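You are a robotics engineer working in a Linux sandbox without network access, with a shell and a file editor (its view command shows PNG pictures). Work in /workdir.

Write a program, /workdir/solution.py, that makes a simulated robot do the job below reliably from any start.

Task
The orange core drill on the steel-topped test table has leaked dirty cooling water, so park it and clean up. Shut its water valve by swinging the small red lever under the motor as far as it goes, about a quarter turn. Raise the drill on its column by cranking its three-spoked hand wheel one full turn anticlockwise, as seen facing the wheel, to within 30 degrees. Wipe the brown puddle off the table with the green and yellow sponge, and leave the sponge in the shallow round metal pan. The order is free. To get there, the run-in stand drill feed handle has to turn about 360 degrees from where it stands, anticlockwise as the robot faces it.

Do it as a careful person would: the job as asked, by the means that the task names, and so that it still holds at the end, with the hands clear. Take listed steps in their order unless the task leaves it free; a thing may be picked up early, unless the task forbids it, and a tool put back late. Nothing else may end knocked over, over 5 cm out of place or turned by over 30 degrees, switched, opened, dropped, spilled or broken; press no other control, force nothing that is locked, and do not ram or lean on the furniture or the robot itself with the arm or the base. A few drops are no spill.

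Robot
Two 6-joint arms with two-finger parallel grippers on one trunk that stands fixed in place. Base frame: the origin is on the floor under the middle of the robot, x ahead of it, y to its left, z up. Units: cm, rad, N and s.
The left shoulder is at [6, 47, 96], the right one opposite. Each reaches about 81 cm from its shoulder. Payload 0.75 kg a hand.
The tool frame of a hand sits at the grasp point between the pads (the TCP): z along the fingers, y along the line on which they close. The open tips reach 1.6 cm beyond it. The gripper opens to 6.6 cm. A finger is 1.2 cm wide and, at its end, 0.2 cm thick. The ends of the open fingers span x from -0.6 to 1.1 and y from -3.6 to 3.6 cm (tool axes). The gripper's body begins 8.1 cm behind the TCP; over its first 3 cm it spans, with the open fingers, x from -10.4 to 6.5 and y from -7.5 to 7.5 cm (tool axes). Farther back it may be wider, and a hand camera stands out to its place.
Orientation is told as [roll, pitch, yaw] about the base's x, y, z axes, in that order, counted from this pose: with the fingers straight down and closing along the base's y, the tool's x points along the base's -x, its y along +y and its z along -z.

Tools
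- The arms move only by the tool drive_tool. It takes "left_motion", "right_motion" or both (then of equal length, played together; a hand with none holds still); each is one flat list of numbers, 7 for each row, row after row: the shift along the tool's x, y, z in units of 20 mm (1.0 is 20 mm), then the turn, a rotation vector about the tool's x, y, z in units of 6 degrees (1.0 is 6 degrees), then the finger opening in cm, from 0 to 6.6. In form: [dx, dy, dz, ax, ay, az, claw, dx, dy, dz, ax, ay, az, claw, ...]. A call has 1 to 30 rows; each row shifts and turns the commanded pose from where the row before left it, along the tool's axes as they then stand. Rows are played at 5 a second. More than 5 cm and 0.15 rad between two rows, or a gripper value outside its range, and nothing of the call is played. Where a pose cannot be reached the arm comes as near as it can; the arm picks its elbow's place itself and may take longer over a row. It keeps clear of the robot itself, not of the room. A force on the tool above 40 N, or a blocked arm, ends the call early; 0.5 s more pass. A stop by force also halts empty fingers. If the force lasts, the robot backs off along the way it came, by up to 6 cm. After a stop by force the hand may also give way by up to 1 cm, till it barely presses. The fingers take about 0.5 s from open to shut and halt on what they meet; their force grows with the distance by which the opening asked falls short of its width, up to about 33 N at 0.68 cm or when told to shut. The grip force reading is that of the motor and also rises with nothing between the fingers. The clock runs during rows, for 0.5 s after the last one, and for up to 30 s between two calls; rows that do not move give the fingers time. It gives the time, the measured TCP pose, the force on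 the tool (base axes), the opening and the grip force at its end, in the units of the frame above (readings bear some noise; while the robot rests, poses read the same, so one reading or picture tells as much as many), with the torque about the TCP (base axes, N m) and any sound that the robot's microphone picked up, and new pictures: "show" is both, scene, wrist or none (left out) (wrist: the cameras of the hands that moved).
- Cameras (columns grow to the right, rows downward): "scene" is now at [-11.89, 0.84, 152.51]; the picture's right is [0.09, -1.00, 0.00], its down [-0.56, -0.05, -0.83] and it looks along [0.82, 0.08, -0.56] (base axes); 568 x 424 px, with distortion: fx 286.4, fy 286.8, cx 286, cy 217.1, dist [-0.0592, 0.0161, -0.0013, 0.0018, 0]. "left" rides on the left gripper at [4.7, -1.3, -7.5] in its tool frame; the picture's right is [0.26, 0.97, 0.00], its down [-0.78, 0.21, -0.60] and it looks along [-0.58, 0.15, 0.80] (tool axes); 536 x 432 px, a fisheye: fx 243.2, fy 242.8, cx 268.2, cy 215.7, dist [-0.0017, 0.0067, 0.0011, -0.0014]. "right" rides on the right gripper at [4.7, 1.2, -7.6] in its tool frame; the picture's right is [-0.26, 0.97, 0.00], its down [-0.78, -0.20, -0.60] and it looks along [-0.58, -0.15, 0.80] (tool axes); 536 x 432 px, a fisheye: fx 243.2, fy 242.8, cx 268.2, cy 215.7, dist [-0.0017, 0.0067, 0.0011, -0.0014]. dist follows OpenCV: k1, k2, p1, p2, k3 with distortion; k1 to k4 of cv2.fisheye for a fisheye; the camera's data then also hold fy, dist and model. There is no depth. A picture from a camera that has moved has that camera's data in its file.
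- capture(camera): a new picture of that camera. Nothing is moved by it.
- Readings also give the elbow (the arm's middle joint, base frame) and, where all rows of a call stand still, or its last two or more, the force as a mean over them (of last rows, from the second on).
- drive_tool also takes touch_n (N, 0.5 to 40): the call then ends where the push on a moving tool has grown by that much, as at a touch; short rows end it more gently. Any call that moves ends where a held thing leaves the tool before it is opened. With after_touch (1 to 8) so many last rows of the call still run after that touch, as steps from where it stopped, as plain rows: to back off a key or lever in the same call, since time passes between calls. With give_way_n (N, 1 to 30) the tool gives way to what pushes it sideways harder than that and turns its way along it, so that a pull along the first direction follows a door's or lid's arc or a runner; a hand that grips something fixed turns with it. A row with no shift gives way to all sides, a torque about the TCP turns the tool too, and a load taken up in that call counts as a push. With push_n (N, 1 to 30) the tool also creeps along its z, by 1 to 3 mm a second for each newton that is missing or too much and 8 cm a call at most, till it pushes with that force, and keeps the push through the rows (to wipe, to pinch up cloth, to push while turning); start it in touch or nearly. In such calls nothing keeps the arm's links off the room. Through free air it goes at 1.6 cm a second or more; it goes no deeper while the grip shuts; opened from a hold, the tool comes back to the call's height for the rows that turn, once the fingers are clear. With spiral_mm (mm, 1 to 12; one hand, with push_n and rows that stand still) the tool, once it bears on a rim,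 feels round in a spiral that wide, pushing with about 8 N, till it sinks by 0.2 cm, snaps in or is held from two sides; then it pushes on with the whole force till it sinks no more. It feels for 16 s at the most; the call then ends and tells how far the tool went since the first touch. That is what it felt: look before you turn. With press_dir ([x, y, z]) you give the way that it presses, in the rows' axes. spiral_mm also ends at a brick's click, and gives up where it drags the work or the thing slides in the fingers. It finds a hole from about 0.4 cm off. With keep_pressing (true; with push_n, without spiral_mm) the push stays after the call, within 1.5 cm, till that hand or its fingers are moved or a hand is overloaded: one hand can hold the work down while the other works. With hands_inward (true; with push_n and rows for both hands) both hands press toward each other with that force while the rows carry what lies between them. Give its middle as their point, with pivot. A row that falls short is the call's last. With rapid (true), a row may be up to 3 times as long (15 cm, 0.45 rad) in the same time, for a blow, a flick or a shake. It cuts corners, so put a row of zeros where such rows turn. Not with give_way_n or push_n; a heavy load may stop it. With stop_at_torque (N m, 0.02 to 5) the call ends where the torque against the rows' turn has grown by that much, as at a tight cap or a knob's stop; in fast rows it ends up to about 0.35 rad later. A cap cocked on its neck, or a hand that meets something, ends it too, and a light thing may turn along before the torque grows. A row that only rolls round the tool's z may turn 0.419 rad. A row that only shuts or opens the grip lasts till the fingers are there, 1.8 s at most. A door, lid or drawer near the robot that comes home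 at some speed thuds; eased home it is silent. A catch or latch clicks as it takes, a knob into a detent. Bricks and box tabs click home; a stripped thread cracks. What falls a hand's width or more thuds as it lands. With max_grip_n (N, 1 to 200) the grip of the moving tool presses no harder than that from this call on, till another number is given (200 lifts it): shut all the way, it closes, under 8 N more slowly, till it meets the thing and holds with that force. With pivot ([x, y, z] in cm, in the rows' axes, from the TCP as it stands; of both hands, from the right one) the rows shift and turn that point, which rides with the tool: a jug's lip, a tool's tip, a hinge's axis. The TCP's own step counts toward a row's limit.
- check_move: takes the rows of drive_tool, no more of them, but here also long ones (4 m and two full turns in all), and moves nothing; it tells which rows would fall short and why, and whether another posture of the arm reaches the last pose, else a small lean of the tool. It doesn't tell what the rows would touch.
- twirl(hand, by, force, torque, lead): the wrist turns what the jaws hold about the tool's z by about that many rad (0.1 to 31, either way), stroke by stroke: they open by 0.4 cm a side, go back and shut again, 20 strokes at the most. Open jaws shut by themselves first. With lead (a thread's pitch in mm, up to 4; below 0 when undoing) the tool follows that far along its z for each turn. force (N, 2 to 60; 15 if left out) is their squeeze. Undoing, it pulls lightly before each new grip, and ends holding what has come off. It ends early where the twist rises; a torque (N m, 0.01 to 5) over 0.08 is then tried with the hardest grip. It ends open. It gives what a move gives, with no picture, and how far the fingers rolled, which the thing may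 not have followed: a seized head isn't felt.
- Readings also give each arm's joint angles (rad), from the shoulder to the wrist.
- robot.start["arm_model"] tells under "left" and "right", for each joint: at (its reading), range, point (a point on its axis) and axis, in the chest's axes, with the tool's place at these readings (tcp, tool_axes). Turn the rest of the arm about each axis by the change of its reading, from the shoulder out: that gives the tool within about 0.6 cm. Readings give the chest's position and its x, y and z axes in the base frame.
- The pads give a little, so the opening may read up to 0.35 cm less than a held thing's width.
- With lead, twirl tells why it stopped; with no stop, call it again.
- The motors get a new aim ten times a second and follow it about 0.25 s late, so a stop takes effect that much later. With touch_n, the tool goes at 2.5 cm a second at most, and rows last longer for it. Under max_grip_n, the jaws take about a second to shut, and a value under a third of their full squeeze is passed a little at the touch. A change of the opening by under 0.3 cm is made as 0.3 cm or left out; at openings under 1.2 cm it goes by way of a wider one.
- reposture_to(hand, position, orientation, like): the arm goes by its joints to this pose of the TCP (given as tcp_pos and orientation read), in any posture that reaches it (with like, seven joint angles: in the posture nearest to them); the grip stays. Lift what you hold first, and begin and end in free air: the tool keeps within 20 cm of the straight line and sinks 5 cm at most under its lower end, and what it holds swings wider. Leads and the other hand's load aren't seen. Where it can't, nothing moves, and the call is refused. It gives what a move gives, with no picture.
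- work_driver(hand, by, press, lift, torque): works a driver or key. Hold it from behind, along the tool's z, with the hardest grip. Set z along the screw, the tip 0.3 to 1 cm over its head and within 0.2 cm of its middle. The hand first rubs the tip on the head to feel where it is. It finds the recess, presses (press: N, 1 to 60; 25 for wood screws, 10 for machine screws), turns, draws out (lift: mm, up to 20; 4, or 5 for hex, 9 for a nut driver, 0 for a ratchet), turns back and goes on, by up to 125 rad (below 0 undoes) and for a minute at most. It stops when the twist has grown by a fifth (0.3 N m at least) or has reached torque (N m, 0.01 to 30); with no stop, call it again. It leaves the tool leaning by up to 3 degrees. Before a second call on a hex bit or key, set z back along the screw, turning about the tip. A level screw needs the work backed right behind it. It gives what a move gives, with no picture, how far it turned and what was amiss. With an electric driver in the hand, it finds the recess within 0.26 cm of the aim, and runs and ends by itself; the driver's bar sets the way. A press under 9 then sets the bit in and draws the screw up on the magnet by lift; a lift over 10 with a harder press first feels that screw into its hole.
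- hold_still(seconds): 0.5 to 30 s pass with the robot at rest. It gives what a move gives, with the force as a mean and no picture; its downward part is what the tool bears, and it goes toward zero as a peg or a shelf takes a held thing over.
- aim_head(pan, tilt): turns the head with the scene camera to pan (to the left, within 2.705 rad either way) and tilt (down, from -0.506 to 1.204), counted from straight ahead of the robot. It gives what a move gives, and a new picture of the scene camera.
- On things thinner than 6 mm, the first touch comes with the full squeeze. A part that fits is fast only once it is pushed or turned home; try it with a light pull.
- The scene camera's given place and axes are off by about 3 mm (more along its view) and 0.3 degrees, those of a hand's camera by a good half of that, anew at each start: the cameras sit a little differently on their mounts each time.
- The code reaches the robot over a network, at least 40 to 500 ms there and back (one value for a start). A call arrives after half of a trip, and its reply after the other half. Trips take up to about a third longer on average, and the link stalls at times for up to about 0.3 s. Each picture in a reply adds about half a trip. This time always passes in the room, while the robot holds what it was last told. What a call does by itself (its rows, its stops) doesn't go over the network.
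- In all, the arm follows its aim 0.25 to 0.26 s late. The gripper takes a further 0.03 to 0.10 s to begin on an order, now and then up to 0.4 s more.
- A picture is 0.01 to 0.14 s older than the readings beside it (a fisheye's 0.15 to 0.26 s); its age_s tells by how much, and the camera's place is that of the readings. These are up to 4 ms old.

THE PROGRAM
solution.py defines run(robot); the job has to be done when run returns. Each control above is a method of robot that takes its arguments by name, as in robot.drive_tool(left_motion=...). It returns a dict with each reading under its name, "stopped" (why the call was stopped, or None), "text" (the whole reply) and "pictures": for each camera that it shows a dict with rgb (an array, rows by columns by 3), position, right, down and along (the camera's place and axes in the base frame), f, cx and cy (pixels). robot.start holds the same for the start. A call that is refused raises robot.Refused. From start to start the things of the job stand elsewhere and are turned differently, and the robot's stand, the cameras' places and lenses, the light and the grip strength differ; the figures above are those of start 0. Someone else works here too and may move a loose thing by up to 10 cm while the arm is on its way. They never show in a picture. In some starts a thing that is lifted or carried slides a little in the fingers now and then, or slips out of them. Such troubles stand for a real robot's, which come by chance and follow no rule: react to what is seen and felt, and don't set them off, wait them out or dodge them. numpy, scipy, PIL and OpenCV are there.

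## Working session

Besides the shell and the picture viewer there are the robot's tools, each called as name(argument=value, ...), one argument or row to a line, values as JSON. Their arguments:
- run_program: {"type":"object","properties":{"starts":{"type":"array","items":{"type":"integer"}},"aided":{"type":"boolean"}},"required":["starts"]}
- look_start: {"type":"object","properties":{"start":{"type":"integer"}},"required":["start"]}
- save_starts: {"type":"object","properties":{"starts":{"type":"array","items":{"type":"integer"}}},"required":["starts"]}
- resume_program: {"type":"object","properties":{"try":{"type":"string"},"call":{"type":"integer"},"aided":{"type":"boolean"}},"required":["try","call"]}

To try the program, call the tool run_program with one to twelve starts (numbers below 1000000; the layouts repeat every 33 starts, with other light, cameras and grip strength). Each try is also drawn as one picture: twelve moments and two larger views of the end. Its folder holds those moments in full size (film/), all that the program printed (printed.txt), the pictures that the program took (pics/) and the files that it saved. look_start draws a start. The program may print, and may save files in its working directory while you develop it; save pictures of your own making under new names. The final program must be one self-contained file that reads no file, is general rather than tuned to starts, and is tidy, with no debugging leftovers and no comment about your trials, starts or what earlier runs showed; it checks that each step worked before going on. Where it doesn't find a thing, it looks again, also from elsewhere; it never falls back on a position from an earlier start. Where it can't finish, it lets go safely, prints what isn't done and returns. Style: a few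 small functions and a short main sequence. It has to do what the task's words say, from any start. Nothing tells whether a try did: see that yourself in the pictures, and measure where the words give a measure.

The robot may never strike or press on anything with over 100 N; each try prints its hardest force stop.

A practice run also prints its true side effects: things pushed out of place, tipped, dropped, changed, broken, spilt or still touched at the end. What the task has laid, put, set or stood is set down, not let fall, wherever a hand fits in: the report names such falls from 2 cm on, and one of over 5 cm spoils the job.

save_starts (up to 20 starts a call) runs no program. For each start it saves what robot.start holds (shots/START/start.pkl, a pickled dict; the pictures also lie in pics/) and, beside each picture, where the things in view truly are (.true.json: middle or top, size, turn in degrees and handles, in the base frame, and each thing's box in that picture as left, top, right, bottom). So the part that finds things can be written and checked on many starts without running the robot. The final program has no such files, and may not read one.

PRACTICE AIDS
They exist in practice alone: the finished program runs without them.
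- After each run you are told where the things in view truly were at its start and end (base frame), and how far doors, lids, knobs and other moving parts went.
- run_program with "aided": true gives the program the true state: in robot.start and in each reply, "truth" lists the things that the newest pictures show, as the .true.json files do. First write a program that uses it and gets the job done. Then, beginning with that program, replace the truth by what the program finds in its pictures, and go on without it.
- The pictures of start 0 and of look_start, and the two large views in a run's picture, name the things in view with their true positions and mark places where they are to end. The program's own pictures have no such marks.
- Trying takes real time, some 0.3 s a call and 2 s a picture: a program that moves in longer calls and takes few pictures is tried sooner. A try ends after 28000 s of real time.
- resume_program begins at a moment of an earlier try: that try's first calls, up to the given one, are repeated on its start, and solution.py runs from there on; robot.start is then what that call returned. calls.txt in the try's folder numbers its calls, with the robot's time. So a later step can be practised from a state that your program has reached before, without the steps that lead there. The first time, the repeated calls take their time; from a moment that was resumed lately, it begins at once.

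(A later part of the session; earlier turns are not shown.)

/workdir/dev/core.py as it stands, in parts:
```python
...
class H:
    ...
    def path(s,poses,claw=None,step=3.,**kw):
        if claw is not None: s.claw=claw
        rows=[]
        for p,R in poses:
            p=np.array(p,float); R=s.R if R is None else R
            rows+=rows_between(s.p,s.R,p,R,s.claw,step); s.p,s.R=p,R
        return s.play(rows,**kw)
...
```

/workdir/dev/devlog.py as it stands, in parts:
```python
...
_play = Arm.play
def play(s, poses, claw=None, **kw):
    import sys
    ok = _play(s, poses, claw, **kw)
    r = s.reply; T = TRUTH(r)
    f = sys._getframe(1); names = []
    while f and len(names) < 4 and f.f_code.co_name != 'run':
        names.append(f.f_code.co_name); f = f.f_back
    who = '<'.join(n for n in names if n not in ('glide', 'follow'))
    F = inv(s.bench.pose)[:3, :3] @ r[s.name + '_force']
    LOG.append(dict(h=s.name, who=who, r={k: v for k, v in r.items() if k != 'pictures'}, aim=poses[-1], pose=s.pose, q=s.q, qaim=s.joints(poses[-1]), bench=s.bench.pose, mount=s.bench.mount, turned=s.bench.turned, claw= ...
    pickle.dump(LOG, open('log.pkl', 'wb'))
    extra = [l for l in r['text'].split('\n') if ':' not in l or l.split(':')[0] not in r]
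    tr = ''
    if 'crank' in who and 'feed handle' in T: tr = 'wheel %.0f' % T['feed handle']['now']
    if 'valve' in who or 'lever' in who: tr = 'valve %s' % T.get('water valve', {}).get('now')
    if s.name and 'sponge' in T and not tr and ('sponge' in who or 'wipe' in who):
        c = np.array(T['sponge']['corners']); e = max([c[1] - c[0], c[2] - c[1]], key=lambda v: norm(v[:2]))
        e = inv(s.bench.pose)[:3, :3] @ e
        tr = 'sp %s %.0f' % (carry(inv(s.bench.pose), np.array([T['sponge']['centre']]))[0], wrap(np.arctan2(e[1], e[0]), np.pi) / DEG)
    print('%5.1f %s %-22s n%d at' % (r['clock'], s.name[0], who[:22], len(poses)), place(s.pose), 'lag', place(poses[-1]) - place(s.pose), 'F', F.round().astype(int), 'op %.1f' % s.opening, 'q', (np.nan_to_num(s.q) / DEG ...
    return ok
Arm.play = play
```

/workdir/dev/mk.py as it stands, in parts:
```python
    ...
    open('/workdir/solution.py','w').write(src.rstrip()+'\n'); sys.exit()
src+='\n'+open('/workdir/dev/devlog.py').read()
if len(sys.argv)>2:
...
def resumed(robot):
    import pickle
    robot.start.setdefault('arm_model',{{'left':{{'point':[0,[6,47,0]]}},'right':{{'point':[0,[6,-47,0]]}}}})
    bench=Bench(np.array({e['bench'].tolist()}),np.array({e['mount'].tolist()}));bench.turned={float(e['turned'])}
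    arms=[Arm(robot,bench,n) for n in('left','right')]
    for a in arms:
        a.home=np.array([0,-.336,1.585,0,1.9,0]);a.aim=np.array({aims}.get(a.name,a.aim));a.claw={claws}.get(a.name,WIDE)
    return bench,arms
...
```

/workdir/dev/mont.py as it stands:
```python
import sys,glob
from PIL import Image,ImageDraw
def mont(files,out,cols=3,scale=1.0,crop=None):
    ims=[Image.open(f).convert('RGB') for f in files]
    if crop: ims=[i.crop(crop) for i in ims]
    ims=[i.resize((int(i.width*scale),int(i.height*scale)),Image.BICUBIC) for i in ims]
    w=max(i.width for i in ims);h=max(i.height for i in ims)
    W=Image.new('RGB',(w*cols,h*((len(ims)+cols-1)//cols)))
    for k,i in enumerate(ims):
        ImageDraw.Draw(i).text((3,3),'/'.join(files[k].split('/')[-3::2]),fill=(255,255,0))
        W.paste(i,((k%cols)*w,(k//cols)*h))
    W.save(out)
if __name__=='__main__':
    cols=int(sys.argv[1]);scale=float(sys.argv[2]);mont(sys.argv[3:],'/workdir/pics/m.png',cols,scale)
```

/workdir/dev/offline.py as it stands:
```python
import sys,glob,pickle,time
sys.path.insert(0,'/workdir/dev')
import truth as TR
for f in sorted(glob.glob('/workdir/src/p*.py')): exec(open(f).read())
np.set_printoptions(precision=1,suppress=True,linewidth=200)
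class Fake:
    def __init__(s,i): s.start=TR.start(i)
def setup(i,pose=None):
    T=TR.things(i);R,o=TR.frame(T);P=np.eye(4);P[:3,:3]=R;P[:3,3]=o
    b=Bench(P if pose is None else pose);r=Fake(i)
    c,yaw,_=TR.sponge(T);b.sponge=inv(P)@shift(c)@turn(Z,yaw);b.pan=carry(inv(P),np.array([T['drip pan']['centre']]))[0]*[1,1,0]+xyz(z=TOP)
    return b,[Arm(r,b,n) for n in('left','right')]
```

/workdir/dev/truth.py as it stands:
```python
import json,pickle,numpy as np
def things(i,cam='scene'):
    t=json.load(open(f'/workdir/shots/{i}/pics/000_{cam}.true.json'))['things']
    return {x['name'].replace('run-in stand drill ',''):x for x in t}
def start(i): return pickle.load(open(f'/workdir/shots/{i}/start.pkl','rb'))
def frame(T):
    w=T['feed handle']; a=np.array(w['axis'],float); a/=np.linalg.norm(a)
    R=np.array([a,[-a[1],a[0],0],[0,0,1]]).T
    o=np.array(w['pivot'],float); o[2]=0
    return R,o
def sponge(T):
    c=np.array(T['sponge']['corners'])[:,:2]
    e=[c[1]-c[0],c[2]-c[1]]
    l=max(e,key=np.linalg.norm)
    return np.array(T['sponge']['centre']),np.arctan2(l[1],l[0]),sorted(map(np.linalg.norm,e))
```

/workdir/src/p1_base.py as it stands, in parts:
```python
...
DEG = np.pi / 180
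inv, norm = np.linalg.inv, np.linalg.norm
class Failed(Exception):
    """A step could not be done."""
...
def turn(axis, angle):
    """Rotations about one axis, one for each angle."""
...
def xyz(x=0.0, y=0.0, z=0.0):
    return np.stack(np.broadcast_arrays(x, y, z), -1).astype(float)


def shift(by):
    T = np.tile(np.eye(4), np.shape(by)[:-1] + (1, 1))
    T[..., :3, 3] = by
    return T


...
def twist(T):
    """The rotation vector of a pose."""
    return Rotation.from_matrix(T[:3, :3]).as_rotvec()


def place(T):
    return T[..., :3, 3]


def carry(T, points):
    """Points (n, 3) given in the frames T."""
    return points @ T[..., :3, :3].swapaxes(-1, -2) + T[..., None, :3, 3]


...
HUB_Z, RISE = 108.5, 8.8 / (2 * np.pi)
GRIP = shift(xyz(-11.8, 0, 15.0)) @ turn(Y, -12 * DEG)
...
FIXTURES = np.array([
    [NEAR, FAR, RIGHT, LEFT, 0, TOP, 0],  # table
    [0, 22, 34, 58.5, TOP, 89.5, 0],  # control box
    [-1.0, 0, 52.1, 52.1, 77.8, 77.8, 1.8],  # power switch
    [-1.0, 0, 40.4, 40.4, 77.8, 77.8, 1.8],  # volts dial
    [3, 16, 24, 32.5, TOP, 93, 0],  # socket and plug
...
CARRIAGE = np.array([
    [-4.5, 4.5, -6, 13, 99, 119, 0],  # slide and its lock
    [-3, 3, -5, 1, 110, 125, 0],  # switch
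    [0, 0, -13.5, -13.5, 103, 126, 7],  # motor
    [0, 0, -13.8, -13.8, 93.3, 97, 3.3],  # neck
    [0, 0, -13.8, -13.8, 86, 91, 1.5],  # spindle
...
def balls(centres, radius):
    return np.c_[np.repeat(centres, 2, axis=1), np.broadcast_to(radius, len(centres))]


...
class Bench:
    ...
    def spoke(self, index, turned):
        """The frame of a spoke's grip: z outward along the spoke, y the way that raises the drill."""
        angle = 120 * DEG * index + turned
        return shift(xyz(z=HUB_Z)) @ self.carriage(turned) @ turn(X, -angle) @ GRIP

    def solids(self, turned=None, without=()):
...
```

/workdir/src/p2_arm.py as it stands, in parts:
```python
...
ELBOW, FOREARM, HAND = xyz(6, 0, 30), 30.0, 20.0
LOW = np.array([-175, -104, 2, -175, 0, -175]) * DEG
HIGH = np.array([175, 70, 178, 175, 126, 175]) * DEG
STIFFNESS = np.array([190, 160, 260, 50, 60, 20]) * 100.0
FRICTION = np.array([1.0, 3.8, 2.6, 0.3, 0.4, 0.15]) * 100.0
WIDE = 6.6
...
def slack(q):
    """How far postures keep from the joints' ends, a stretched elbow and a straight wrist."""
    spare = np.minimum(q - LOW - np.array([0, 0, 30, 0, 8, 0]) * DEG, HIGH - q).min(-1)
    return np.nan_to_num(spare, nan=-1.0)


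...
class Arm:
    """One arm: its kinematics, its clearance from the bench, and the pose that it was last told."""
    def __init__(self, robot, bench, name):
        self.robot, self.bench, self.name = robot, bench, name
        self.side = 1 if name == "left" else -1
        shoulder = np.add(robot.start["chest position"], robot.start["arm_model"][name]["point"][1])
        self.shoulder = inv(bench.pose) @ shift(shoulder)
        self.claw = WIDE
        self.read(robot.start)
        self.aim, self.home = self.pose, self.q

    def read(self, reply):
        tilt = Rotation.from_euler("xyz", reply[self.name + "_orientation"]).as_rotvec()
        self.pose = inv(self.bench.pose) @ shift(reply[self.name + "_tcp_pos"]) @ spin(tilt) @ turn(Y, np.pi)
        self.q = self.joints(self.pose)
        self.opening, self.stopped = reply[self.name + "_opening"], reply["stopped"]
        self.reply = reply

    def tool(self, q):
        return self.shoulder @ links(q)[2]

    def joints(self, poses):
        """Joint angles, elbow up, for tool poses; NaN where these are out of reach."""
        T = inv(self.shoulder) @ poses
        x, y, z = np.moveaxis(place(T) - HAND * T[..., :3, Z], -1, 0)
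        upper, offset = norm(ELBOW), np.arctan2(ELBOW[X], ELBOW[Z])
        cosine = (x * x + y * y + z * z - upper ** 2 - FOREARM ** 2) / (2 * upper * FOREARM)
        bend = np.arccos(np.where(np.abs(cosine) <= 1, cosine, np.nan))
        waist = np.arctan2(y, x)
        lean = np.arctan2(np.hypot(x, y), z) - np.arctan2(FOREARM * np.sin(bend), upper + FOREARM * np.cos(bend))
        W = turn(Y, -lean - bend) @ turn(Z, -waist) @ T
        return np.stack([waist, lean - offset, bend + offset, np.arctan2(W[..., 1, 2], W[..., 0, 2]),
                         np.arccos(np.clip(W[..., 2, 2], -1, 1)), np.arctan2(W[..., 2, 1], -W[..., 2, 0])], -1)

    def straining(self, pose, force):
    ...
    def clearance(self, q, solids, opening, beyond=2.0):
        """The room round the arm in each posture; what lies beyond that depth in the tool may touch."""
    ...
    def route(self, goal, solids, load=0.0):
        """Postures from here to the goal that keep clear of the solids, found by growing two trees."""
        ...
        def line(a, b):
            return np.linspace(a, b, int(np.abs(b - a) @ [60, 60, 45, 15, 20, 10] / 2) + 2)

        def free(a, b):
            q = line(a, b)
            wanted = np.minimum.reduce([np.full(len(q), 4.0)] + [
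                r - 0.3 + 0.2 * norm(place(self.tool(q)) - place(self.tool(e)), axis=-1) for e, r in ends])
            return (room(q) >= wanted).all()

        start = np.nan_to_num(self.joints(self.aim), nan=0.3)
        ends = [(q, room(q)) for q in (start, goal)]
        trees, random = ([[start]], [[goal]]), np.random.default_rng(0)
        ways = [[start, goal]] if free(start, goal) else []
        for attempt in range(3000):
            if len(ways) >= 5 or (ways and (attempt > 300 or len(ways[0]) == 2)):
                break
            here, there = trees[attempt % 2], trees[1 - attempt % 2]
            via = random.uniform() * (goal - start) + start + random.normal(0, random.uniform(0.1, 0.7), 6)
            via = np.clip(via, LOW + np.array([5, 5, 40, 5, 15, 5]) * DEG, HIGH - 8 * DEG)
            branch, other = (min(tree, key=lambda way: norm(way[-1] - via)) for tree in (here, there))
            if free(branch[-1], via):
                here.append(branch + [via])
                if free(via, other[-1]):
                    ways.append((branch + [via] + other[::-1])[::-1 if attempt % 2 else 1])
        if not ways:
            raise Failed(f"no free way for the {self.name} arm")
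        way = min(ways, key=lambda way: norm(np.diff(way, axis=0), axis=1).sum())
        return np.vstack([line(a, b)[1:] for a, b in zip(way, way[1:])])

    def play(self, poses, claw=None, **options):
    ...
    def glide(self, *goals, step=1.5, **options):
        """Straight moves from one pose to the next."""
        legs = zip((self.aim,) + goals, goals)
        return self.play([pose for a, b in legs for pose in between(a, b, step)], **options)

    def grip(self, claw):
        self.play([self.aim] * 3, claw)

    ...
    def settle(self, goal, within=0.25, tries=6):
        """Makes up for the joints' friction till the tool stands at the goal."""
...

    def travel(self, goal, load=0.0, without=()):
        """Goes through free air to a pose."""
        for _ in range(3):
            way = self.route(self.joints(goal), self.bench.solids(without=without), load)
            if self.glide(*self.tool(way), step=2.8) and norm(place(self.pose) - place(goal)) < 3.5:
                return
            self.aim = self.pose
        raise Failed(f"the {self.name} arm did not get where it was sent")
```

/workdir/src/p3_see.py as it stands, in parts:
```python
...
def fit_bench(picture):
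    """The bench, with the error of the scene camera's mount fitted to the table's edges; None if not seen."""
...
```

View /workdir/runs/011_start0/film.png

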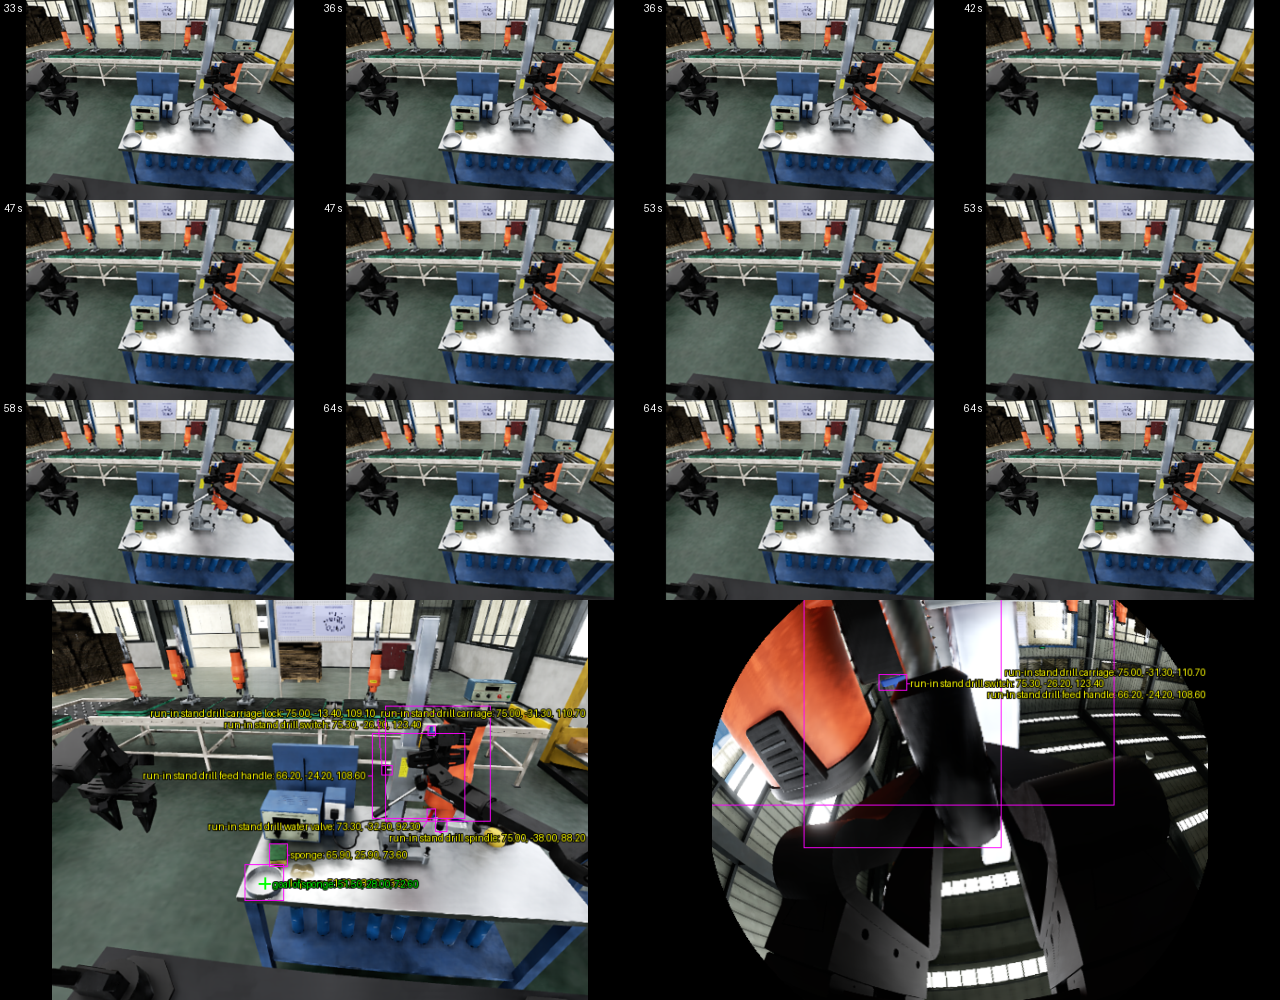

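```bash
cd /workdir; cat > dev/t2.py <<'E'
exec(open('/workdir/dev/offline.py').read())
seen=set()
for i in range(33):
    b,arms=setup(i)
    key=tuple(np.round(b.pose[:2,3]))
    if key in seen: continue
    seen.add(key)
    arm=min(arms,key=lambda a:norm(place(a.shoulder)[:2]-[-25,0]))
    print('start',i,key,arm.name,place(arm.shoulder))
    for out in (-2,0,1.5):
      for turned in (0,2*np.pi):
        g=place(GRIP@shift(xyz(z=out)));t=np.arcsin(g[2]/HAND)
        hold=shift(xyz(z=out))@turn(Y,102*DEG-t)
        s='';mb=0;mc=9
        for th in np.arange(0,360,10):
            P=b.spoke(th/120,turned)@hold
            q=arm.joints(P)
            if np.isnan(q).any(): s+='x';continue
            sol=np.vstack([FIXTURES,CARRIAGE+RISE*turned*np.array([0,0,0,0,1,1,0])]+[balls(carry(b.spoke(th/120+k,turned),xyz(z=np.array([-11,-8.5,-6,-4,-2,0,2.2]))),1.2) for k in (1,2)])
            c=arm.clearance(q,sol,WIDE)
            lim=np.minimum(q-LOW,HIGH-q)
            s+='L' if lim.min()<0 else 'c' if c<0.5 else str(min(9,int(q[4]/DEG/10)))
            mb=q[2]/DEG;mc=min(mc,c)
        print('  ',out,int(turned>0),s,'elbow %.0f clear %.1f'%(mb,mc))
E
python3 dev/t2.py
```

```text
start 0 (np.float64(75.0), np.float64(-24.0)) right [-69.  -22.8  96. ]
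   -2 0 665LL4432211000122334455666777LL7776 elbow 81 clear 2.9
   -2 1 5444L32211111122334455566666LL666665 elbow 71 clear 2.9
   0 0 76LL54433221111223344556677778LL8777 elbow 76 clear 3.4
   0 1 554L433222L2223344555666777LL7777666 elbow 66 clear 3.4
   1.5 0 77L655443322L22233445566777888LL8887 elbow 71 clear 3.8
   1.5 1 65L443333L23334445566677788LL8777766 elbow 60 clear 3.8
start 2 (np.float64(75.0), np.float64(-29.0)) right [-69.  -17.8  96. ]
   -2 0 666L544332211001122334455566677LL776 elbow 87 clear 2.9
   -2 1 554L3332211L11222334445556666LL66655 elbow 78 clear 2.9
   0 0 76L6554433222111223344556667777LL777 elbow 83 clear 3.4
   0 1 55L44433222L2233344455666667LLL76666 elbow 73 clear 3.4
   1.5 0 7LL6655443332L22333445566777888LL887 elbow 79 clear 3.8
   1.5 1 6LL5444333LL3334445566667777LL777766 elbow 68 clear 3.8
start 6 (np.float64(32.0), np.float64(-67.0)) right [-32.5  -4.8  96. ]
   -2 0 766554LLL11L001223ccccc6777888L88877 elbow 163 clear -1.1
   -2 1 5443321L0001123344556677777L77777665 elbow 147 clear 2.9
   0 0 776LL5443221101123ccccc67778888L8888 elbow 162 clear -1.3
   0 1 554LL3221111223344556677778LL8777766 elbow 147 clear 3.3
   1.5 0 88L766544332211222ccccc67788899LL998 elbow 160 clear -1.1
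   1.5 1 65L5443322L2333445566677788LL8887776 elbow 145 clear 3.4
start 12 (np.float64(70.0), np.float64(-24.0)) right [-64.  -22.8  96. ]
   -2 0 7666LL4332210001122344556677777LL777 elbow 94 clear 2.9
   -2 1 5554LL32110L01122344555666777L777666 elbow 84 clear 2.9
   0 0 776L554433211111223445566777888L8888 elbow 90 clear 3.4
   0 1 655L4332221L1223344556667777LL777776 elbow 80 clear 3.4
   1.5 0 87LL655433222L22233455667788899L9988 elbow 86 clear 3.8
   1.5 1 66L54433322L2233445566777888LL888777 elbow 76 clear 3.8
start 18 (np.float64(75.0), np.float64(-19.0)) right [-69.  -27.8  96. ]
   -2 0 66554L332110001123344556667777L77776 elbow 72 clear 2.9
   -2 1 54433L211001122334455666777LL7766665 elbow 61 clear 2.9
   0 0 666LL433221111223344556677788LL88777 elbow 67 clear 3.4
   0 1 554L32221L12233445566677778L87777666 elbow 55 clear 3.4
   1.5 0 76LL5443322L22233445667778888LL88887 elbow 62 clear 3.8
   1.5 1 55LL3322222233445566777888LL88877766 elbow 48 clear 3.8
start 20 (np.float64(80.0), np.float64(-24.0)) right [-74.  -22.8  96. ]
   -2 0 555LL3322211L1122333445556666LL66666 elbow 65 clear 2.9
   -2 1 443L2221111122334445556666LL66665554 elbow 52 clear 2.9
   0 0 65LL4433222222223344556666777LL77766 elbow 59 clear 3.4
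   0 1 44L33222L2223344455666677LLL77666655 elbow 45 clear 3.4
   1.5 0 66L55443333L3333445556677777LLL77776 elbow 52 clear 3.8
   1.5 1 44L3332L3333445566677778LL8777776655 elbow 34 clear 3.8
start 28 (np.float64(70.0), np.float64(43.0)) left [-42.5  48.2  96. ]
   -2 0 8999999L9999999877655443333334456678 elbow 72 clear 2.9
   -2 1 788999999L99999988766544333333445567 elbow 61 clear 2.9
   0 0 8999999L9999999877654432222233456678 elbow 70 clear 3.4
   0 1 789999999L99999988766543322222344567 elbow 59 clear 3.4
   1.5 0 9999999L9999999887654432111123455678 elbow 68 clear 3.8
   1.5 1 789999999L99999998766543221112234567 elbow 56 clear 3.8
```

```bash
cd /workdir; python3 - <<'E'
import sys;sys.path.insert(0,'dev');import truth as T,numpy as np
s=T.start(0)
for n in('left','right'):
    m=s['arm_model'][n];print(n,np.degrees(m['range']).round(0).tolist(),np.round(m['axis'],2).tolist())
s=open('src/p2_arm.py').read()
s=s.replace("LOW = np.array([-175, -104, 2, -175, 0, -175]) * DEG","LOW = np.array([-175, -104, 2, -175, -105, -175]) * DEG")
s=s.replace("""    spare = np.minimum(q - LOW - np.array([0, 0, 30, 0, 8, 0]) * DEG, HIGH - q).min(-1)
""","""    spare = np.minimum(q - LOW - np.array([0, 0, 30, 0, 0, 0]) * DEG, HIGH - q).min(-1)
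    spare = np.minimum(spare, np.abs(q[..., 4]) - 8 * DEG)
""")
s=s.replace("""        self.q = self.joints(self.pose)
""","""        self.q = np.delete(reply[self.name + "_joint angles"], 2) * self.signs
""")
s=s.replace("""        self.side = 1 if name == "left" else -1
""","""        self.side = 1 if name == "left" else -1
        self.signs = np.array([-self.side, 1, 1, -self.side, 1, -self.side])
""")
s=s.replace("""    def joints(self, poses):
        \"\"\"Joint angles, elbow up, for tool poses; NaN where these are out of reach.\"\"\"
""","""    def joints(self, poses, way=None):
        \"\"\"Joint angles for tool poses, the wrist bent that way (1, -1 or as now); NaN where out of reach.\"\"\"
        way = way or np.copysign(1, self.q[4])
""")
s=s.replace("""        W = turn(Y, -lean - bend) @ turn(Z, -waist) @ T
        return np.stack([waist, lean - offset, bend + offset, np.arctan2(W[..., 1, 2], W[..., 0, 2]),
                         np.arccos(np.clip(W[..., 2, 2], -1, 1)), np.arctan2(W[..., 2, 1], -W[..., 2, 0])], -1)
""","""        W = way * turn(Y, -lean - bend) @ turn(Z, -waist) @ T
        wrist = way * np.arccos(np.clip(way * W[..., 2, 2], -1, 1))
        return np.stack([waist, lean - offset, bend + offset, np.arctan2(W[..., 1, 2], W[..., 0, 2]),
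                         wrist, np.arctan2(W[..., 2, 1], -W[..., 2, 0])], -1)
""")
open('src/p2_arm.py','w').write(s)
E
sed -i 's/q=arm.joints(P)/q=arm.joints(P,-1);assert np.isnan(q).any() or np.allclose(arm.tool(q),P)/; s/int(q\[4\]/int(abs(q[4])/' dev/t2.py; python3 dev/t2.py
```

```text
left [[-175.0, 175.0], [-104.0, 70.0], [0.0, 0.0], [2.0, 178.0], [-175.0, 175.0], [-105.0, 126.0], [-175.0, 175.0]] [[0.0, 0.0, -1.0], [0.0, 1.0, 0.0], [0.0, 0.0, 0.0], [0.0, 1.0, 0.0], [-0.95, 0.0, -0.32], [0.0, 1.0, 0.0], [0.01, -0.0, 1.0]]
right [[-175.0, 175.0], [-104.0, 70.0], [0.0, 0.0], [2.0, 178.0], [-175.0, 175.0], [-105.0, 126.0], [-175.0, 175.0]] [[0.0, 0.0, 1.0], [0.0, 1.0, 0.0], [0.0, 0.0, 0.0], [0.0, 1.0, 0.0], [0.95, -0.0, 0.32], [0.0, 1.0, 0.0], [-0.01, 0.0, -1.0]]
start 0 (np.float64(75.0), np.float64(-24.0)) right [-69.  -22.8  96. ]
   -2 0 66555443221100L122334455666777777776 elbow 81 clear 2.9
   -2 1 54443322111111L233445556666666666665 elbow 71 clear 2.9
   0 0 766554433221111L23344556677778888777 elbow 76 clear 3.4
   0 1 554443322222223L44555666777777777666 elbow 66 clear 3.4
   1.5 0 7766554433222222L3445566777888888887 elbow 71 clear 3.8
   1.5 1 6554433332233344L5566677788888777766 elbow 60 clear 3.8
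start 2 (np.float64(75.0), np.float64(-29.0)) right [-69.  -17.8  96. ]
   -2 0 666554433221100L12233445556667777776 elbow 87 clear 2.9
   -2 1 554433322111112L23344455566666666655 elbow 78 clear 2.9
   0 0 7666554433222111L2334455666777777777 elbow 83 clear 3.4
   0 1 5554443322222233L4445566666777776666 elbow 73 clear 3.4
   1.5 0 777665544333222233344556677788888887 elbow 79 clear 3.8
   1.5 1 6555444333333334L4556666777777777766 elbow 68 clear 3.8
start 6 (np.float64(32.0), np.float64(-67.0)) right [-32.5  -4.8  96. ]
   -2 0 766554332110L01223ccccc6777888888877 elbow 163 clear -1.1
   -2 1 54433211000L123344556677777777777665 elbow 147 clear 2.9
   0 0 776655443221101123ccccc6777888888888 elbow 162 clear -1.3
   0 1 55443322111122LL44556677778888777766 elbow 147 clear 3.3
   1.5 0 8877665443322112L2ccccc6778889999998 elbow 160 clear -1.1
   1.5 1 6555443322223334L5566677788888887776 elbow 145 clear 3.4
start 12 (np.float64(70.0), np.float64(-24.0)) right [-64.  -22.8  96. ]
   -2 0 766655433221000112234455667777788777 elbow 94 clear 2.9
   -2 1 555443321100011223445556667777777666 elbow 84 clear 2.9
   0 0 776655443321111L22344556677788888888 elbow 90 clear 3.4
   0 1 655543322211122L34455666777788777776 elbow 80 clear 3.4
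   1.5 0 8776655433222122L3345566778889999988 elbow 86 clear 3.8
   1.5 1 6655443332222233L4556677788888888777 elbow 76 clear 3.8
start 18 (np.float64(75.0), np.float64(-19.0)) right [-69.  -27.8  96. ]
   -2 0 6655443321100L1123344556667777777776 elbow 72 clear 2.9
   -2 1 5443322110011L2334455666777777766665 elbow 61 clear 2.9
   0 0 666544332211112L33445566777888888777 elbow 67 clear 3.4
   0 1 554432221112233L45566677778887777666 elbow 55 clear 3.4
   1.5 0 766554433222222334456677788888888887 elbow 62 clear 3.8
   1.5 1 554433222222334LL5667778888888877766 elbow 48 clear 3.8
start 20 (np.float64(80.0), np.float64(-24.0)) right [-74.  -22.8  96. ]
   -2 0 555443322211111223334455566666666666 elbow 65 clear 2.9
   -2 1 443322211111223L44455566666666665554 elbow 52 clear 2.9
   0 0 6555443322222222L3445566667777777766 elbow 59 clear 3.4
   0 1 444332222222334LL5566667777777666655 elbow 45 clear 3.4
   1.5 0 6655544333323333L4555667777788877776 elbow 52 clear 3.8
   1.5 1 4443332233334455L6677778888777776655 elbow 34 clear 3.8
start 28 (np.float64(70.0), np.float64(43.0)) left [-42.5  48.2  96. ]
   -2 0 8999LLLLLLLL9998776554433L3334456678 elbow 72 clear 2.9
   -2 1 788999LLLLLLL99988766544333L33445567 elbow 61 clear 2.9
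   0 0 899LLLLLLLLLL99877654432222233456678 elbow 70 clear 3.4
   0 1 78999LLLLLLLLL9988766543322L22344567 elbow 59 clear 3.4
   1.5 0 999LLLLLLLLLL99887654432111123455678 elbow 68 clear 3.8
   1.5 1 7899LLLLLLLLLLL998766543221L12234567 elbow 56 clear 3.8
```

```bash
cd /workdir; python3 - <<'E'
s=open('src/p2_arm.py').read()
s=s.replace("""        start = np.nan_to_num(self.joints(self.aim), nan=0.3)
""","""        start = self.q
""")
s=s.replace("""        way = min(ways, key=lambda way: norm(np.diff(way, axis=0), axis=1).sum())
        return np.vstack([line(a, b)[1:] for a, b in zip(way, way[1:])])
""","""        way = min(ways, key=lambda way: norm(np.diff(way, axis=0), axis=1).sum())
        return [q for a, b in zip(way, way[1:]) for q in np.linspace(a, b, len(line(a, b)) // 40 + 2)[1:]]
""")
i=s.index("    def travel(")
s=s[:i]+'''    def travel(self, goal, way=None, load=0.0, without=()):
        """Goes through free air to a pose, joint by joint."""
        for q in self.route(self.joints(goal, way), self.bench.solids(without=without), load):
            self.aim = self.tool(q)
            pose = self.bench.pose @ self.aim @ turn(Y, np.pi)
            self.read(self.robot.reposture_to(
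                hand=self.name, position=place(pose).tolist(), like=np.insert(q * self.signs, 2, 0).tolist(),
                orientation=Rotation.from_matrix(pose[:3, :3]).as_euler("xyz").tolist()))
            if self.stopped or np.abs(self.q - q).max() > 20 * DEG:
                self.aim = self.pose
                raise Failed(f"the {self.name} arm did not get where it was sent")
'''
open('src/p2_arm.py','w').write(s)
s=open('dev/devlog.py').read()
s=s.replace("""def play(s, poses, claw=None, **kw):
    import sys
    ok = _play(s, poses, claw, **kw)
""","""_travel = Arm.travel
def travel(s, goal, *a, **kw):
    t = s.reply['clock']
    try: _travel(s, goal, *a, **kw)
    finally: note(s, [s.aim], 'took %.1f' % (s.reply['clock'] - t))
Arm.travel = travel
def play(s, poses, claw=None, **kw):
    ok = _play(s, poses, claw, **kw)
    note(s, poses)
    return ok
def note(s, poses, more=''):
    import sys
""").replace("f = sys._getframe(1)","f = sys._getframe(2)").replace("' '.join(extra)[:150])\n    return ok","' '.join(extra)[:150], more)")
open('dev/devlog.py','w').write(s)
E
cat > dev/e8.py <<'E'
def run(robot):
    bench=fit_bench(robot.start['pictures']['scene'])
    R=Arm(robot,bench,'right')
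    rp=robot.reposture_to
    def rep(**k):
        r=rp(**k);print('  leg',r['clock'],np.degrees(k['like']),np.degrees(r['right_joint angles']),r['text'].split('\n')[-1][:200]);return r
    robot.reposture_to=rep
    out=1.0
    t=np.arcsin(place(GRIP@shift(xyz(z=out)))[2]/HAND)
    hold=shift(xyz(z=out))@turn(Y,102*DEG-t)
    G=bench.spoke(2,0)@hold
    R.travel(G@shift(xyz(z=-6)),-1)
    robot.capture(camera='right')
    R.glide(G,step=.8)
    R.settle(G)
    robot.capture(camera='right');robot.capture(camera='scene')
    R.grip(0)
    robot.capture(camera='right')
E
python3 dev/mk.py e8.py
```

```text
(no output)
```

run_program(
  starts=[0],
  aided=true,
)

```text
start 0: the program ran to its end; ended at 22 s after 18 calls; force stops 0; side effects: runner drill feed is still touched; sponge was laid on the spill, not wiped over it; picture: runs/012_start0/film.png
truly, at the start (base frame, cm): run-in stand drill water valve middle [73.3, -32.5, 92.1], turned to 80.0 degrees (shut 0.0, open 80.0); run-in stand drill feed handle middle [66.2, -24.2, 108.5], turned to 0.1 degrees (shut 0.0, open 360.0); sponge middle [65.9, 25.9, 73.6]; drip pan middle [51.5, 28.0, 73.5], turned -90.0 degrees
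truly, at the end (base frame, cm): run-in stand drill water valve middle [73.3, -32.5, 92.1], turned to 80.0 degrees (shut 0.0, open 80.0); run-in stand drill feed handle middle [66.2, -24.2, 108.5], turned to 2.0 degrees (shut 0.0, open 360.0); sponge middle [65.9, 25.9, 73.6]; drip pan middle [51.5, 28.0, 73.5], turned -90.0 degrees; run-in stand drill carriage middle [75.0, -31.3, 110.5], slid to -0.05 (shut 0.0, open 26.0); run-in stand drill spindle middle [75.0, -38.0, 88.0], turned to 0.0 degrees (shut 0.0, open 360.0); run-in stand drill carriage lock middle [75.0, -13.4, 109.0], turned to 0.0 degrees (shut 0.0, open 180.0); run-in stand drill switch middle [75.3, -26.2, 123.2], turned to -25.0 degrees (shut -25.0, open 25.0); run-in stand drill cord middle [85.7, -14.8, 84.8]; safety goggles middle [91.0, -49.0, 75.7], turned -105.0 degrees; ear defenders middle [87.0, -67.0, 76.1], turned -70.0 degrees
truly, parts that move: run-in stand drill water valve turns from 0 (shut) to 80 (open) degrees: 80 at the start, 80 to 80 on the way, 80 at the end; run-in stand drill feed handle turns from 0 (shut) to 360 (open) degrees: 0.1 at the start, 0.1 to 2 on the way, 2 at the end; run-in stand drill switch turns from -25 (shut) to 25 (open) degrees: -25 at the start, -25 to -25 on the way, -25 at the end; run-in stand drill carriage lock turns from 0 (shut) to 180 (open) degrees: 0 at the start, 0 to 0 on the way, 0 at the end; run-in stand drill carriage slides from 0 (shut) to 260 (open) mm: -0 at the start, -0.5 to -0 on the way, -0.5 at the end; run-in stand drill spindle turns from 0 (shut) to 360 (open) degrees: 0 at the start, 0 to 0 on the way, 0 at the end
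  leg 2.8 [  7.6 -37.8   0.   89.9  16.1  78.9   8.2] [  7.1 -36.7   0.   90.3  16.1  79.6   7.7] head pan, tilt: [0.094, 0.597]
  leg 4.2 [ 15.1 -56.5   0.   89.1  32.   49.   16.2] [ 15.3 -56.    0.   89.7  31.3  49.6  16.1] head pan, tilt: [0.094, 0.597]
  leg 5.5 [ 10.3 -42.4   0.   65.6  55.8  39.1  37.3] [ 10.3 -43.3   0.   66.3  55.7  39.6  37.1] head pan, tilt: [0.094, 0.597]
  leg 6.8 [  5.5 -28.3   0.   42.   79.7  29.2  58.4] [  6.2 -29.1   0.   42.7  78.7  29.4  58.2] head pan, tilt: [0.094, 0.597]
  leg 8.3 [ 23.7 -13.6   0.   76.6  90.5   8.2  54.3] [ 23.3 -13.4   0.   76.3  90.6   8.8  54. ] head pan, tilt: [0.094, 0.597]
  leg 9.8 [ 41.8   1.2   0.  111.1 101.4 -12.8  50.2] [ 41.5   1.4   0.  110.8 100.6 -12.3  50.7] head pan, tilt: [0.094, 0.597]
  leg 11.0 [ 48.9 -13.6   0.  128.  104.9 -19.8  29.4] [ 48.7 -11.6   0.  127.7 104.3 -19.5  30.1] head pan, tilt: [0.094, 0.597]
  leg 12.2 [ 56.1 -28.3   0.  144.9 108.4 -26.8   8.7] [ 55.7 -26.9   0.  144.7 108.1 -26.2   9.3] head pan, tilt: [0.094, 0.597]
  leg 13.5 [ 48.6  -8.5   0.  121.2 109.4 -43.7  15.9] [ 48.8  -8.6   0.  122.2 109.5 -43.2  15.7] head pan, tilt: [0.094, 0.597]
  leg 14.8 [ 41.2  11.2   0.   97.6 110.4 -60.7  23.1] [ 41.3  11.3   0.   98.4 110.8 -60.   22.6] head pan, tilt: [0.094, 0.597]
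  leg 16.2 [ 33.8  31.    0.   73.9 111.4 -77.7  30.2] [ 33.9  31.2   0.   75.  111.4 -77.1  30.2] head pan, tilt: [0.094, 0.597]
 16.2 r                        n1 at [-15.8  -9.5 102.1] lag [ 0.2 -0.1  0.8] F [-16 -13  -2] op 6.6 q [ 34  31  75 111 -77  30]    took 16.2
 18.6 r                        n8 at [-12.4 -13.8  99.7] lag [ 0.4 -0.1  0.8] F [-18  -9   0] op 6.6 q [ 28  35  74 110 -72  30]    
 19.4 r settle                 n1 at [-11.9 -13.7 100.4] lag [ 0.3 -0.2  1. ] F [-18  -9  -1] op 6.6 q [ 28  35  72 110 -71  30]    
 21.4 r grip                   n3 at [-11.9 -13.8 100.4] lag [ 0.3 -0.1  0.9] F [-13  -6   0] op 1.8 q [ 28  35  72 110 -71  30]
```

```bash
cd /workdir; ls runs/012_start0/pics; tail -3 runs/012_start0/calls.txt; python3 dev/mont.py 3 0.7 runs/012_start0/pics/*right.png
cat > src/p4_drill.py <<'E'


# ---------------------------------------------------------------- the hand wheel

def crank(arm, index, hold, until):
    """Turns the wheel by the gripped spoke: the wrist swings it round while the big joints brace."""
    bench, lead = arm.bench, 0.0
    grasp = shift(place(inv(bench.spoke(index, bench.turned)) @ arm.pose))
    while bench.turned < until - 3 * DEG and lead < 25 * DEG:
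        angles = np.linspace(bench.turned, min(bench.turned + 20 * DEG, until), 6)[1:]
        forces = BRACE * bench.spoke(index, angles)[:, :3, Y]
        ran = arm.glide(*map(arm.straining, bench.spoke(index, angles + lead) @ hold, forces), step=1.5)
        near = bench.turned + np.arange(-30, 60, 0.5) * DEG
        bench.turned = near[norm(place(bench.spoke(index, near) @ grasp) - place(arm.pose), axis=1).argmin()]
        lead += 0.7 * (angles[-1] - bench.turned)
        e=inv(bench.spoke(index, bench.turned))@arm.pose
        print('   lead %.1f turned %.1f'%(lead/DEG, bench.turned/DEG), place(e), twist(inv(hold)@e)/DEG,'dq',(arm.joints(arm.aim)-arm.q)/DEG,'|F| %.0f'%norm(arm.reply[arm.name+'_force']),arm.reply[arm.name+'_ft_torque'])
        if not ran or arm.opening < 1:
            break
    arm.glide(arm.pose)
BRACE=20
E
sed -i 's/STIFFNESS = np.array(\[190, 160, 260, 50, 60, 20\])/STIFFNESS = np.array([190, 160, 260, 100, 150, 50])/' src/p2_arm.py
cat > dev/e7.py <<'E'
def run(robot):
    bench,(L,R)=resumed(robot)
    robot.capture(camera='scene')
    out=1.0
    t=np.arcsin(place(GRIP@shift(xyz(z=out)))[2]/HAND)
    hold=shift(xyz(z=out))@turn(Y,102*DEG-t)
    for k in range(2):
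        if bench.turned<200*DEG: crank(R,2,hold,220*DEG)
    robot.capture(camera='scene');robot.capture(camera='right')
E
python3 dev/mk.py e7.py 012 18
```

```text
000_left.json
000_left.png
000_right.json
000_right.png
000_scene.json
000_scene.png
015_right.json
015_right.png
018_right.json
018_right.png
019_scene.json
019_scene.png
021_right.json
021_right.png
16 19.7 s capture
17 21.4 s drive_tool
18 21.6 s capture
```

resume_program(
  try="012_start0",
  call=18,
  aided=true,
)

```text
start 0: the program ran to its end; ended at 40 s after 14 calls; force stops 2, the hardest at 40 N; side effects: runner drill feed is still touched; sponge was laid on the spill, not wiped over it; picture: runs/013_start0/film.png
truly, at the start (base frame, cm): run-in stand drill water valve middle [73.3, -32.5, 92.1], turned to 80.0 degrees (shut 0.0, open 80.0); run-in stand drill feed handle middle [66.2, -24.2, 108.5], turned to 0.1 degrees (shut 0.0, open 360.0); sponge middle [65.9, 25.9, 73.6]; drip pan middle [51.5, 28.0, 73.5], turned -90.0 degrees
truly, at the end (base frame, cm): run-in stand drill feed handle middle [66.2, -24.2, 112.2], turned to -151.8 degrees (shut 0.0, open 360.0); sponge middle [65.9, 25.9, 73.6]; drip pan middle [51.5, 28.0, 73.5], turned -90.0 degrees; run-in stand drill switch middle [75.3, -26.2, 127.0], turned to -25.0 degrees (shut -25.0, open 25.0); run-in stand drill carriage lock middle [75.0, -13.4, 112.7], turned to 0.0 degrees (shut 0.0, open 180.0); run-in stand drill carriage middle [75.0, -31.3, 114.2], slid to 3.71 (shut 0.0, open 26.0); run-in stand drill cord middle [84.4, -15.7, 86.5]
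truly, parts that move: run-in stand drill water valve turns from 0 (shut) to 80 (open) degrees: 80 at the start, 80 to 80 on the way, 80 at the end; run-in stand drill feed handle turns from 0 (shut) to 360 (open) degrees: 0.1 at the start, -152.1 to 2 on the way, -151.8 at the end; run-in stand drill switch turns from -25 (shut) to 25 (open) degrees: -25 at the start, -25 to -25 on the way, -25 at the end; run-in stand drill carriage lock turns from 0 (shut) to 180 (open) degrees: 0 at the start, 0 to 0 on the way, 0 at the end; run-in stand drill carriage slides from 0 (shut) to 260 (open) mm: -0 at the start, -0.5 to 37.2 on the way, 37.1 at the end; run-in stand drill spindle turns from 0 (shut) to 360 (open) degrees: 0 at the start, 0 to 0 on the way, 0 at the end
6.  110.4] lag [-1.2  0.2  6.6] F [ -1  -3 -22] op 1.8 q [ 27  35  72  82 -83  12] wheel -36   
   lead 4.2 turned 34.0 [ 0.2 -0.   1.1] [-2.  -0.4 -2.9] dq [ 0.7 -4.8 -1.5 -4.  -0.5 -0.8] |F| 23 [0.38, 0.0, 0.33]
 27.3 r crank                  n5 at [-11.7 -14.8 115.8] lag [-1.8  1.7  6.2] F [-14 -15 -24] op 1.8 q [ 27  35  71  67 -85   1] wheel -56   
   lead 5.3 turned 52.5 [ 0.3 -0.   0.9] [-2.3 -0.6 -4.4] dq [ 1.9 -4.5 -1.2 -4.2  0.3  0.1] |F| 31 [0.18, 0.23, 0.3]
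 28.9 r crank                  n5 at [-11.6 -11.8 120.7] lag [-2.2  3.2  5. ] F [ -2 -14 -18] op 1.8 q [ 27  35  71  51 -84 -10] wheel -77   
   lead 5.6 turned 72.0 [ 0.4 -0.1  0.7] [-2.7 -0.7 -4.9] dq [ 3.1 -3.8 -1.  -3.7  1.2  0.3] |F| 23 [0.15, -0.18, -0.52]
 30.6 r crank                  n5 at [-11.4  -7.1 124.4] lag [-2.3  4.3  3.1] F [-14 -24 -13] op 1.8 q [ 27  34  70  35 -79 -20] wheel -100   
   lead 5.3 turned 92.5 [0.4 0.  0.3] [-2.4  0.1 -4.5] dq [ 3.8 -2.2 -0.6 -3.4  1.3  0.6] |F| 31 [0.19, -0.28, -0.36]
 32.5 r crank                  n6 at [-11.3  -1.6 126.1] lag [-2.1  5.1  0.9] F [-10 -26  -4] op 1.8 q [ 27  34  70  20 -72 -28] wheel -122   
   lead 4.6 turned 113.5 [ 0.5  0.  -0.2] [-2.   0.8 -3.6] dq [ 4.3 -0.6 -0.3 -3.   1.6  0.4] |F| 28 [0.17, -0.28, -0.18]
 34.3 r crank                  n6 at [-11.1   4.  125.6] lag [-1.7  5.4 -1.4] F [-16 -29   1] op 1.8 q [ 27  34  70   5 -62 -35] wheel -144   
   lead 2.8 turned 136.0 [ 0.5  0.  -0.8] [-0.9  1.4 -2.6] dq [ 4.2  1.1 -0.1 -2.5  1.6  0.9] |F| 33 [-0.22, -0.55, 0.07]
 35.5 r crank                  n6 at [-11.1   4.8 125.3] lag [-1.1  9.1 -5.9] F [0 0 0] op 1.8 q [ 27  34  70   2 -61 -37] wheel -148 stopped in row 3 (right hand): the force on the tool passed its limit at 40 N (the reading  
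   lead 14.3 turned 139.5 [ 0.5  0.1 -0.9] [-0.8  1.3 -3.3] dq [ 0.  -0.1  0.2 -0.1 -0.1  0.2] |F| 0 [-0.77, 0.26, 0.05]
 36.3 r crank                  n1 at [-11.1   4.8 125.3] lag [ 0.  0. -0.] F [-2 -1  0] op 1.8 q [ 27  34  70   3 -61 -37] wheel -148   
 38.3 r crank                  n9 at [-11.1   5.6 125. ] lag [-1.   8.4 -6. ] F [-3 -2  1] op 1.8 q [ 27  34  70   0 -59 -38] wheel -152 stopped in row 7 (right hand): the force on the tool passed its limit at 40 N (the reading  
   lead 11.5 turned 143.0 [ 0.5  0.1 -1. ] [-0.3  1.5 -3.5] dq [ 0.  -0.   0.1  0.  -0.2  0. ] |F| 4 [-0.9, 0.19, 0.17]
 39.1 r crank                  n1 at [-11.1   5.6 125. ] lag [-0.  0. -0.] F [-4 -3 -1] op 1.8 q [ 27  34  70   0 -60 -38] wheel -152
```

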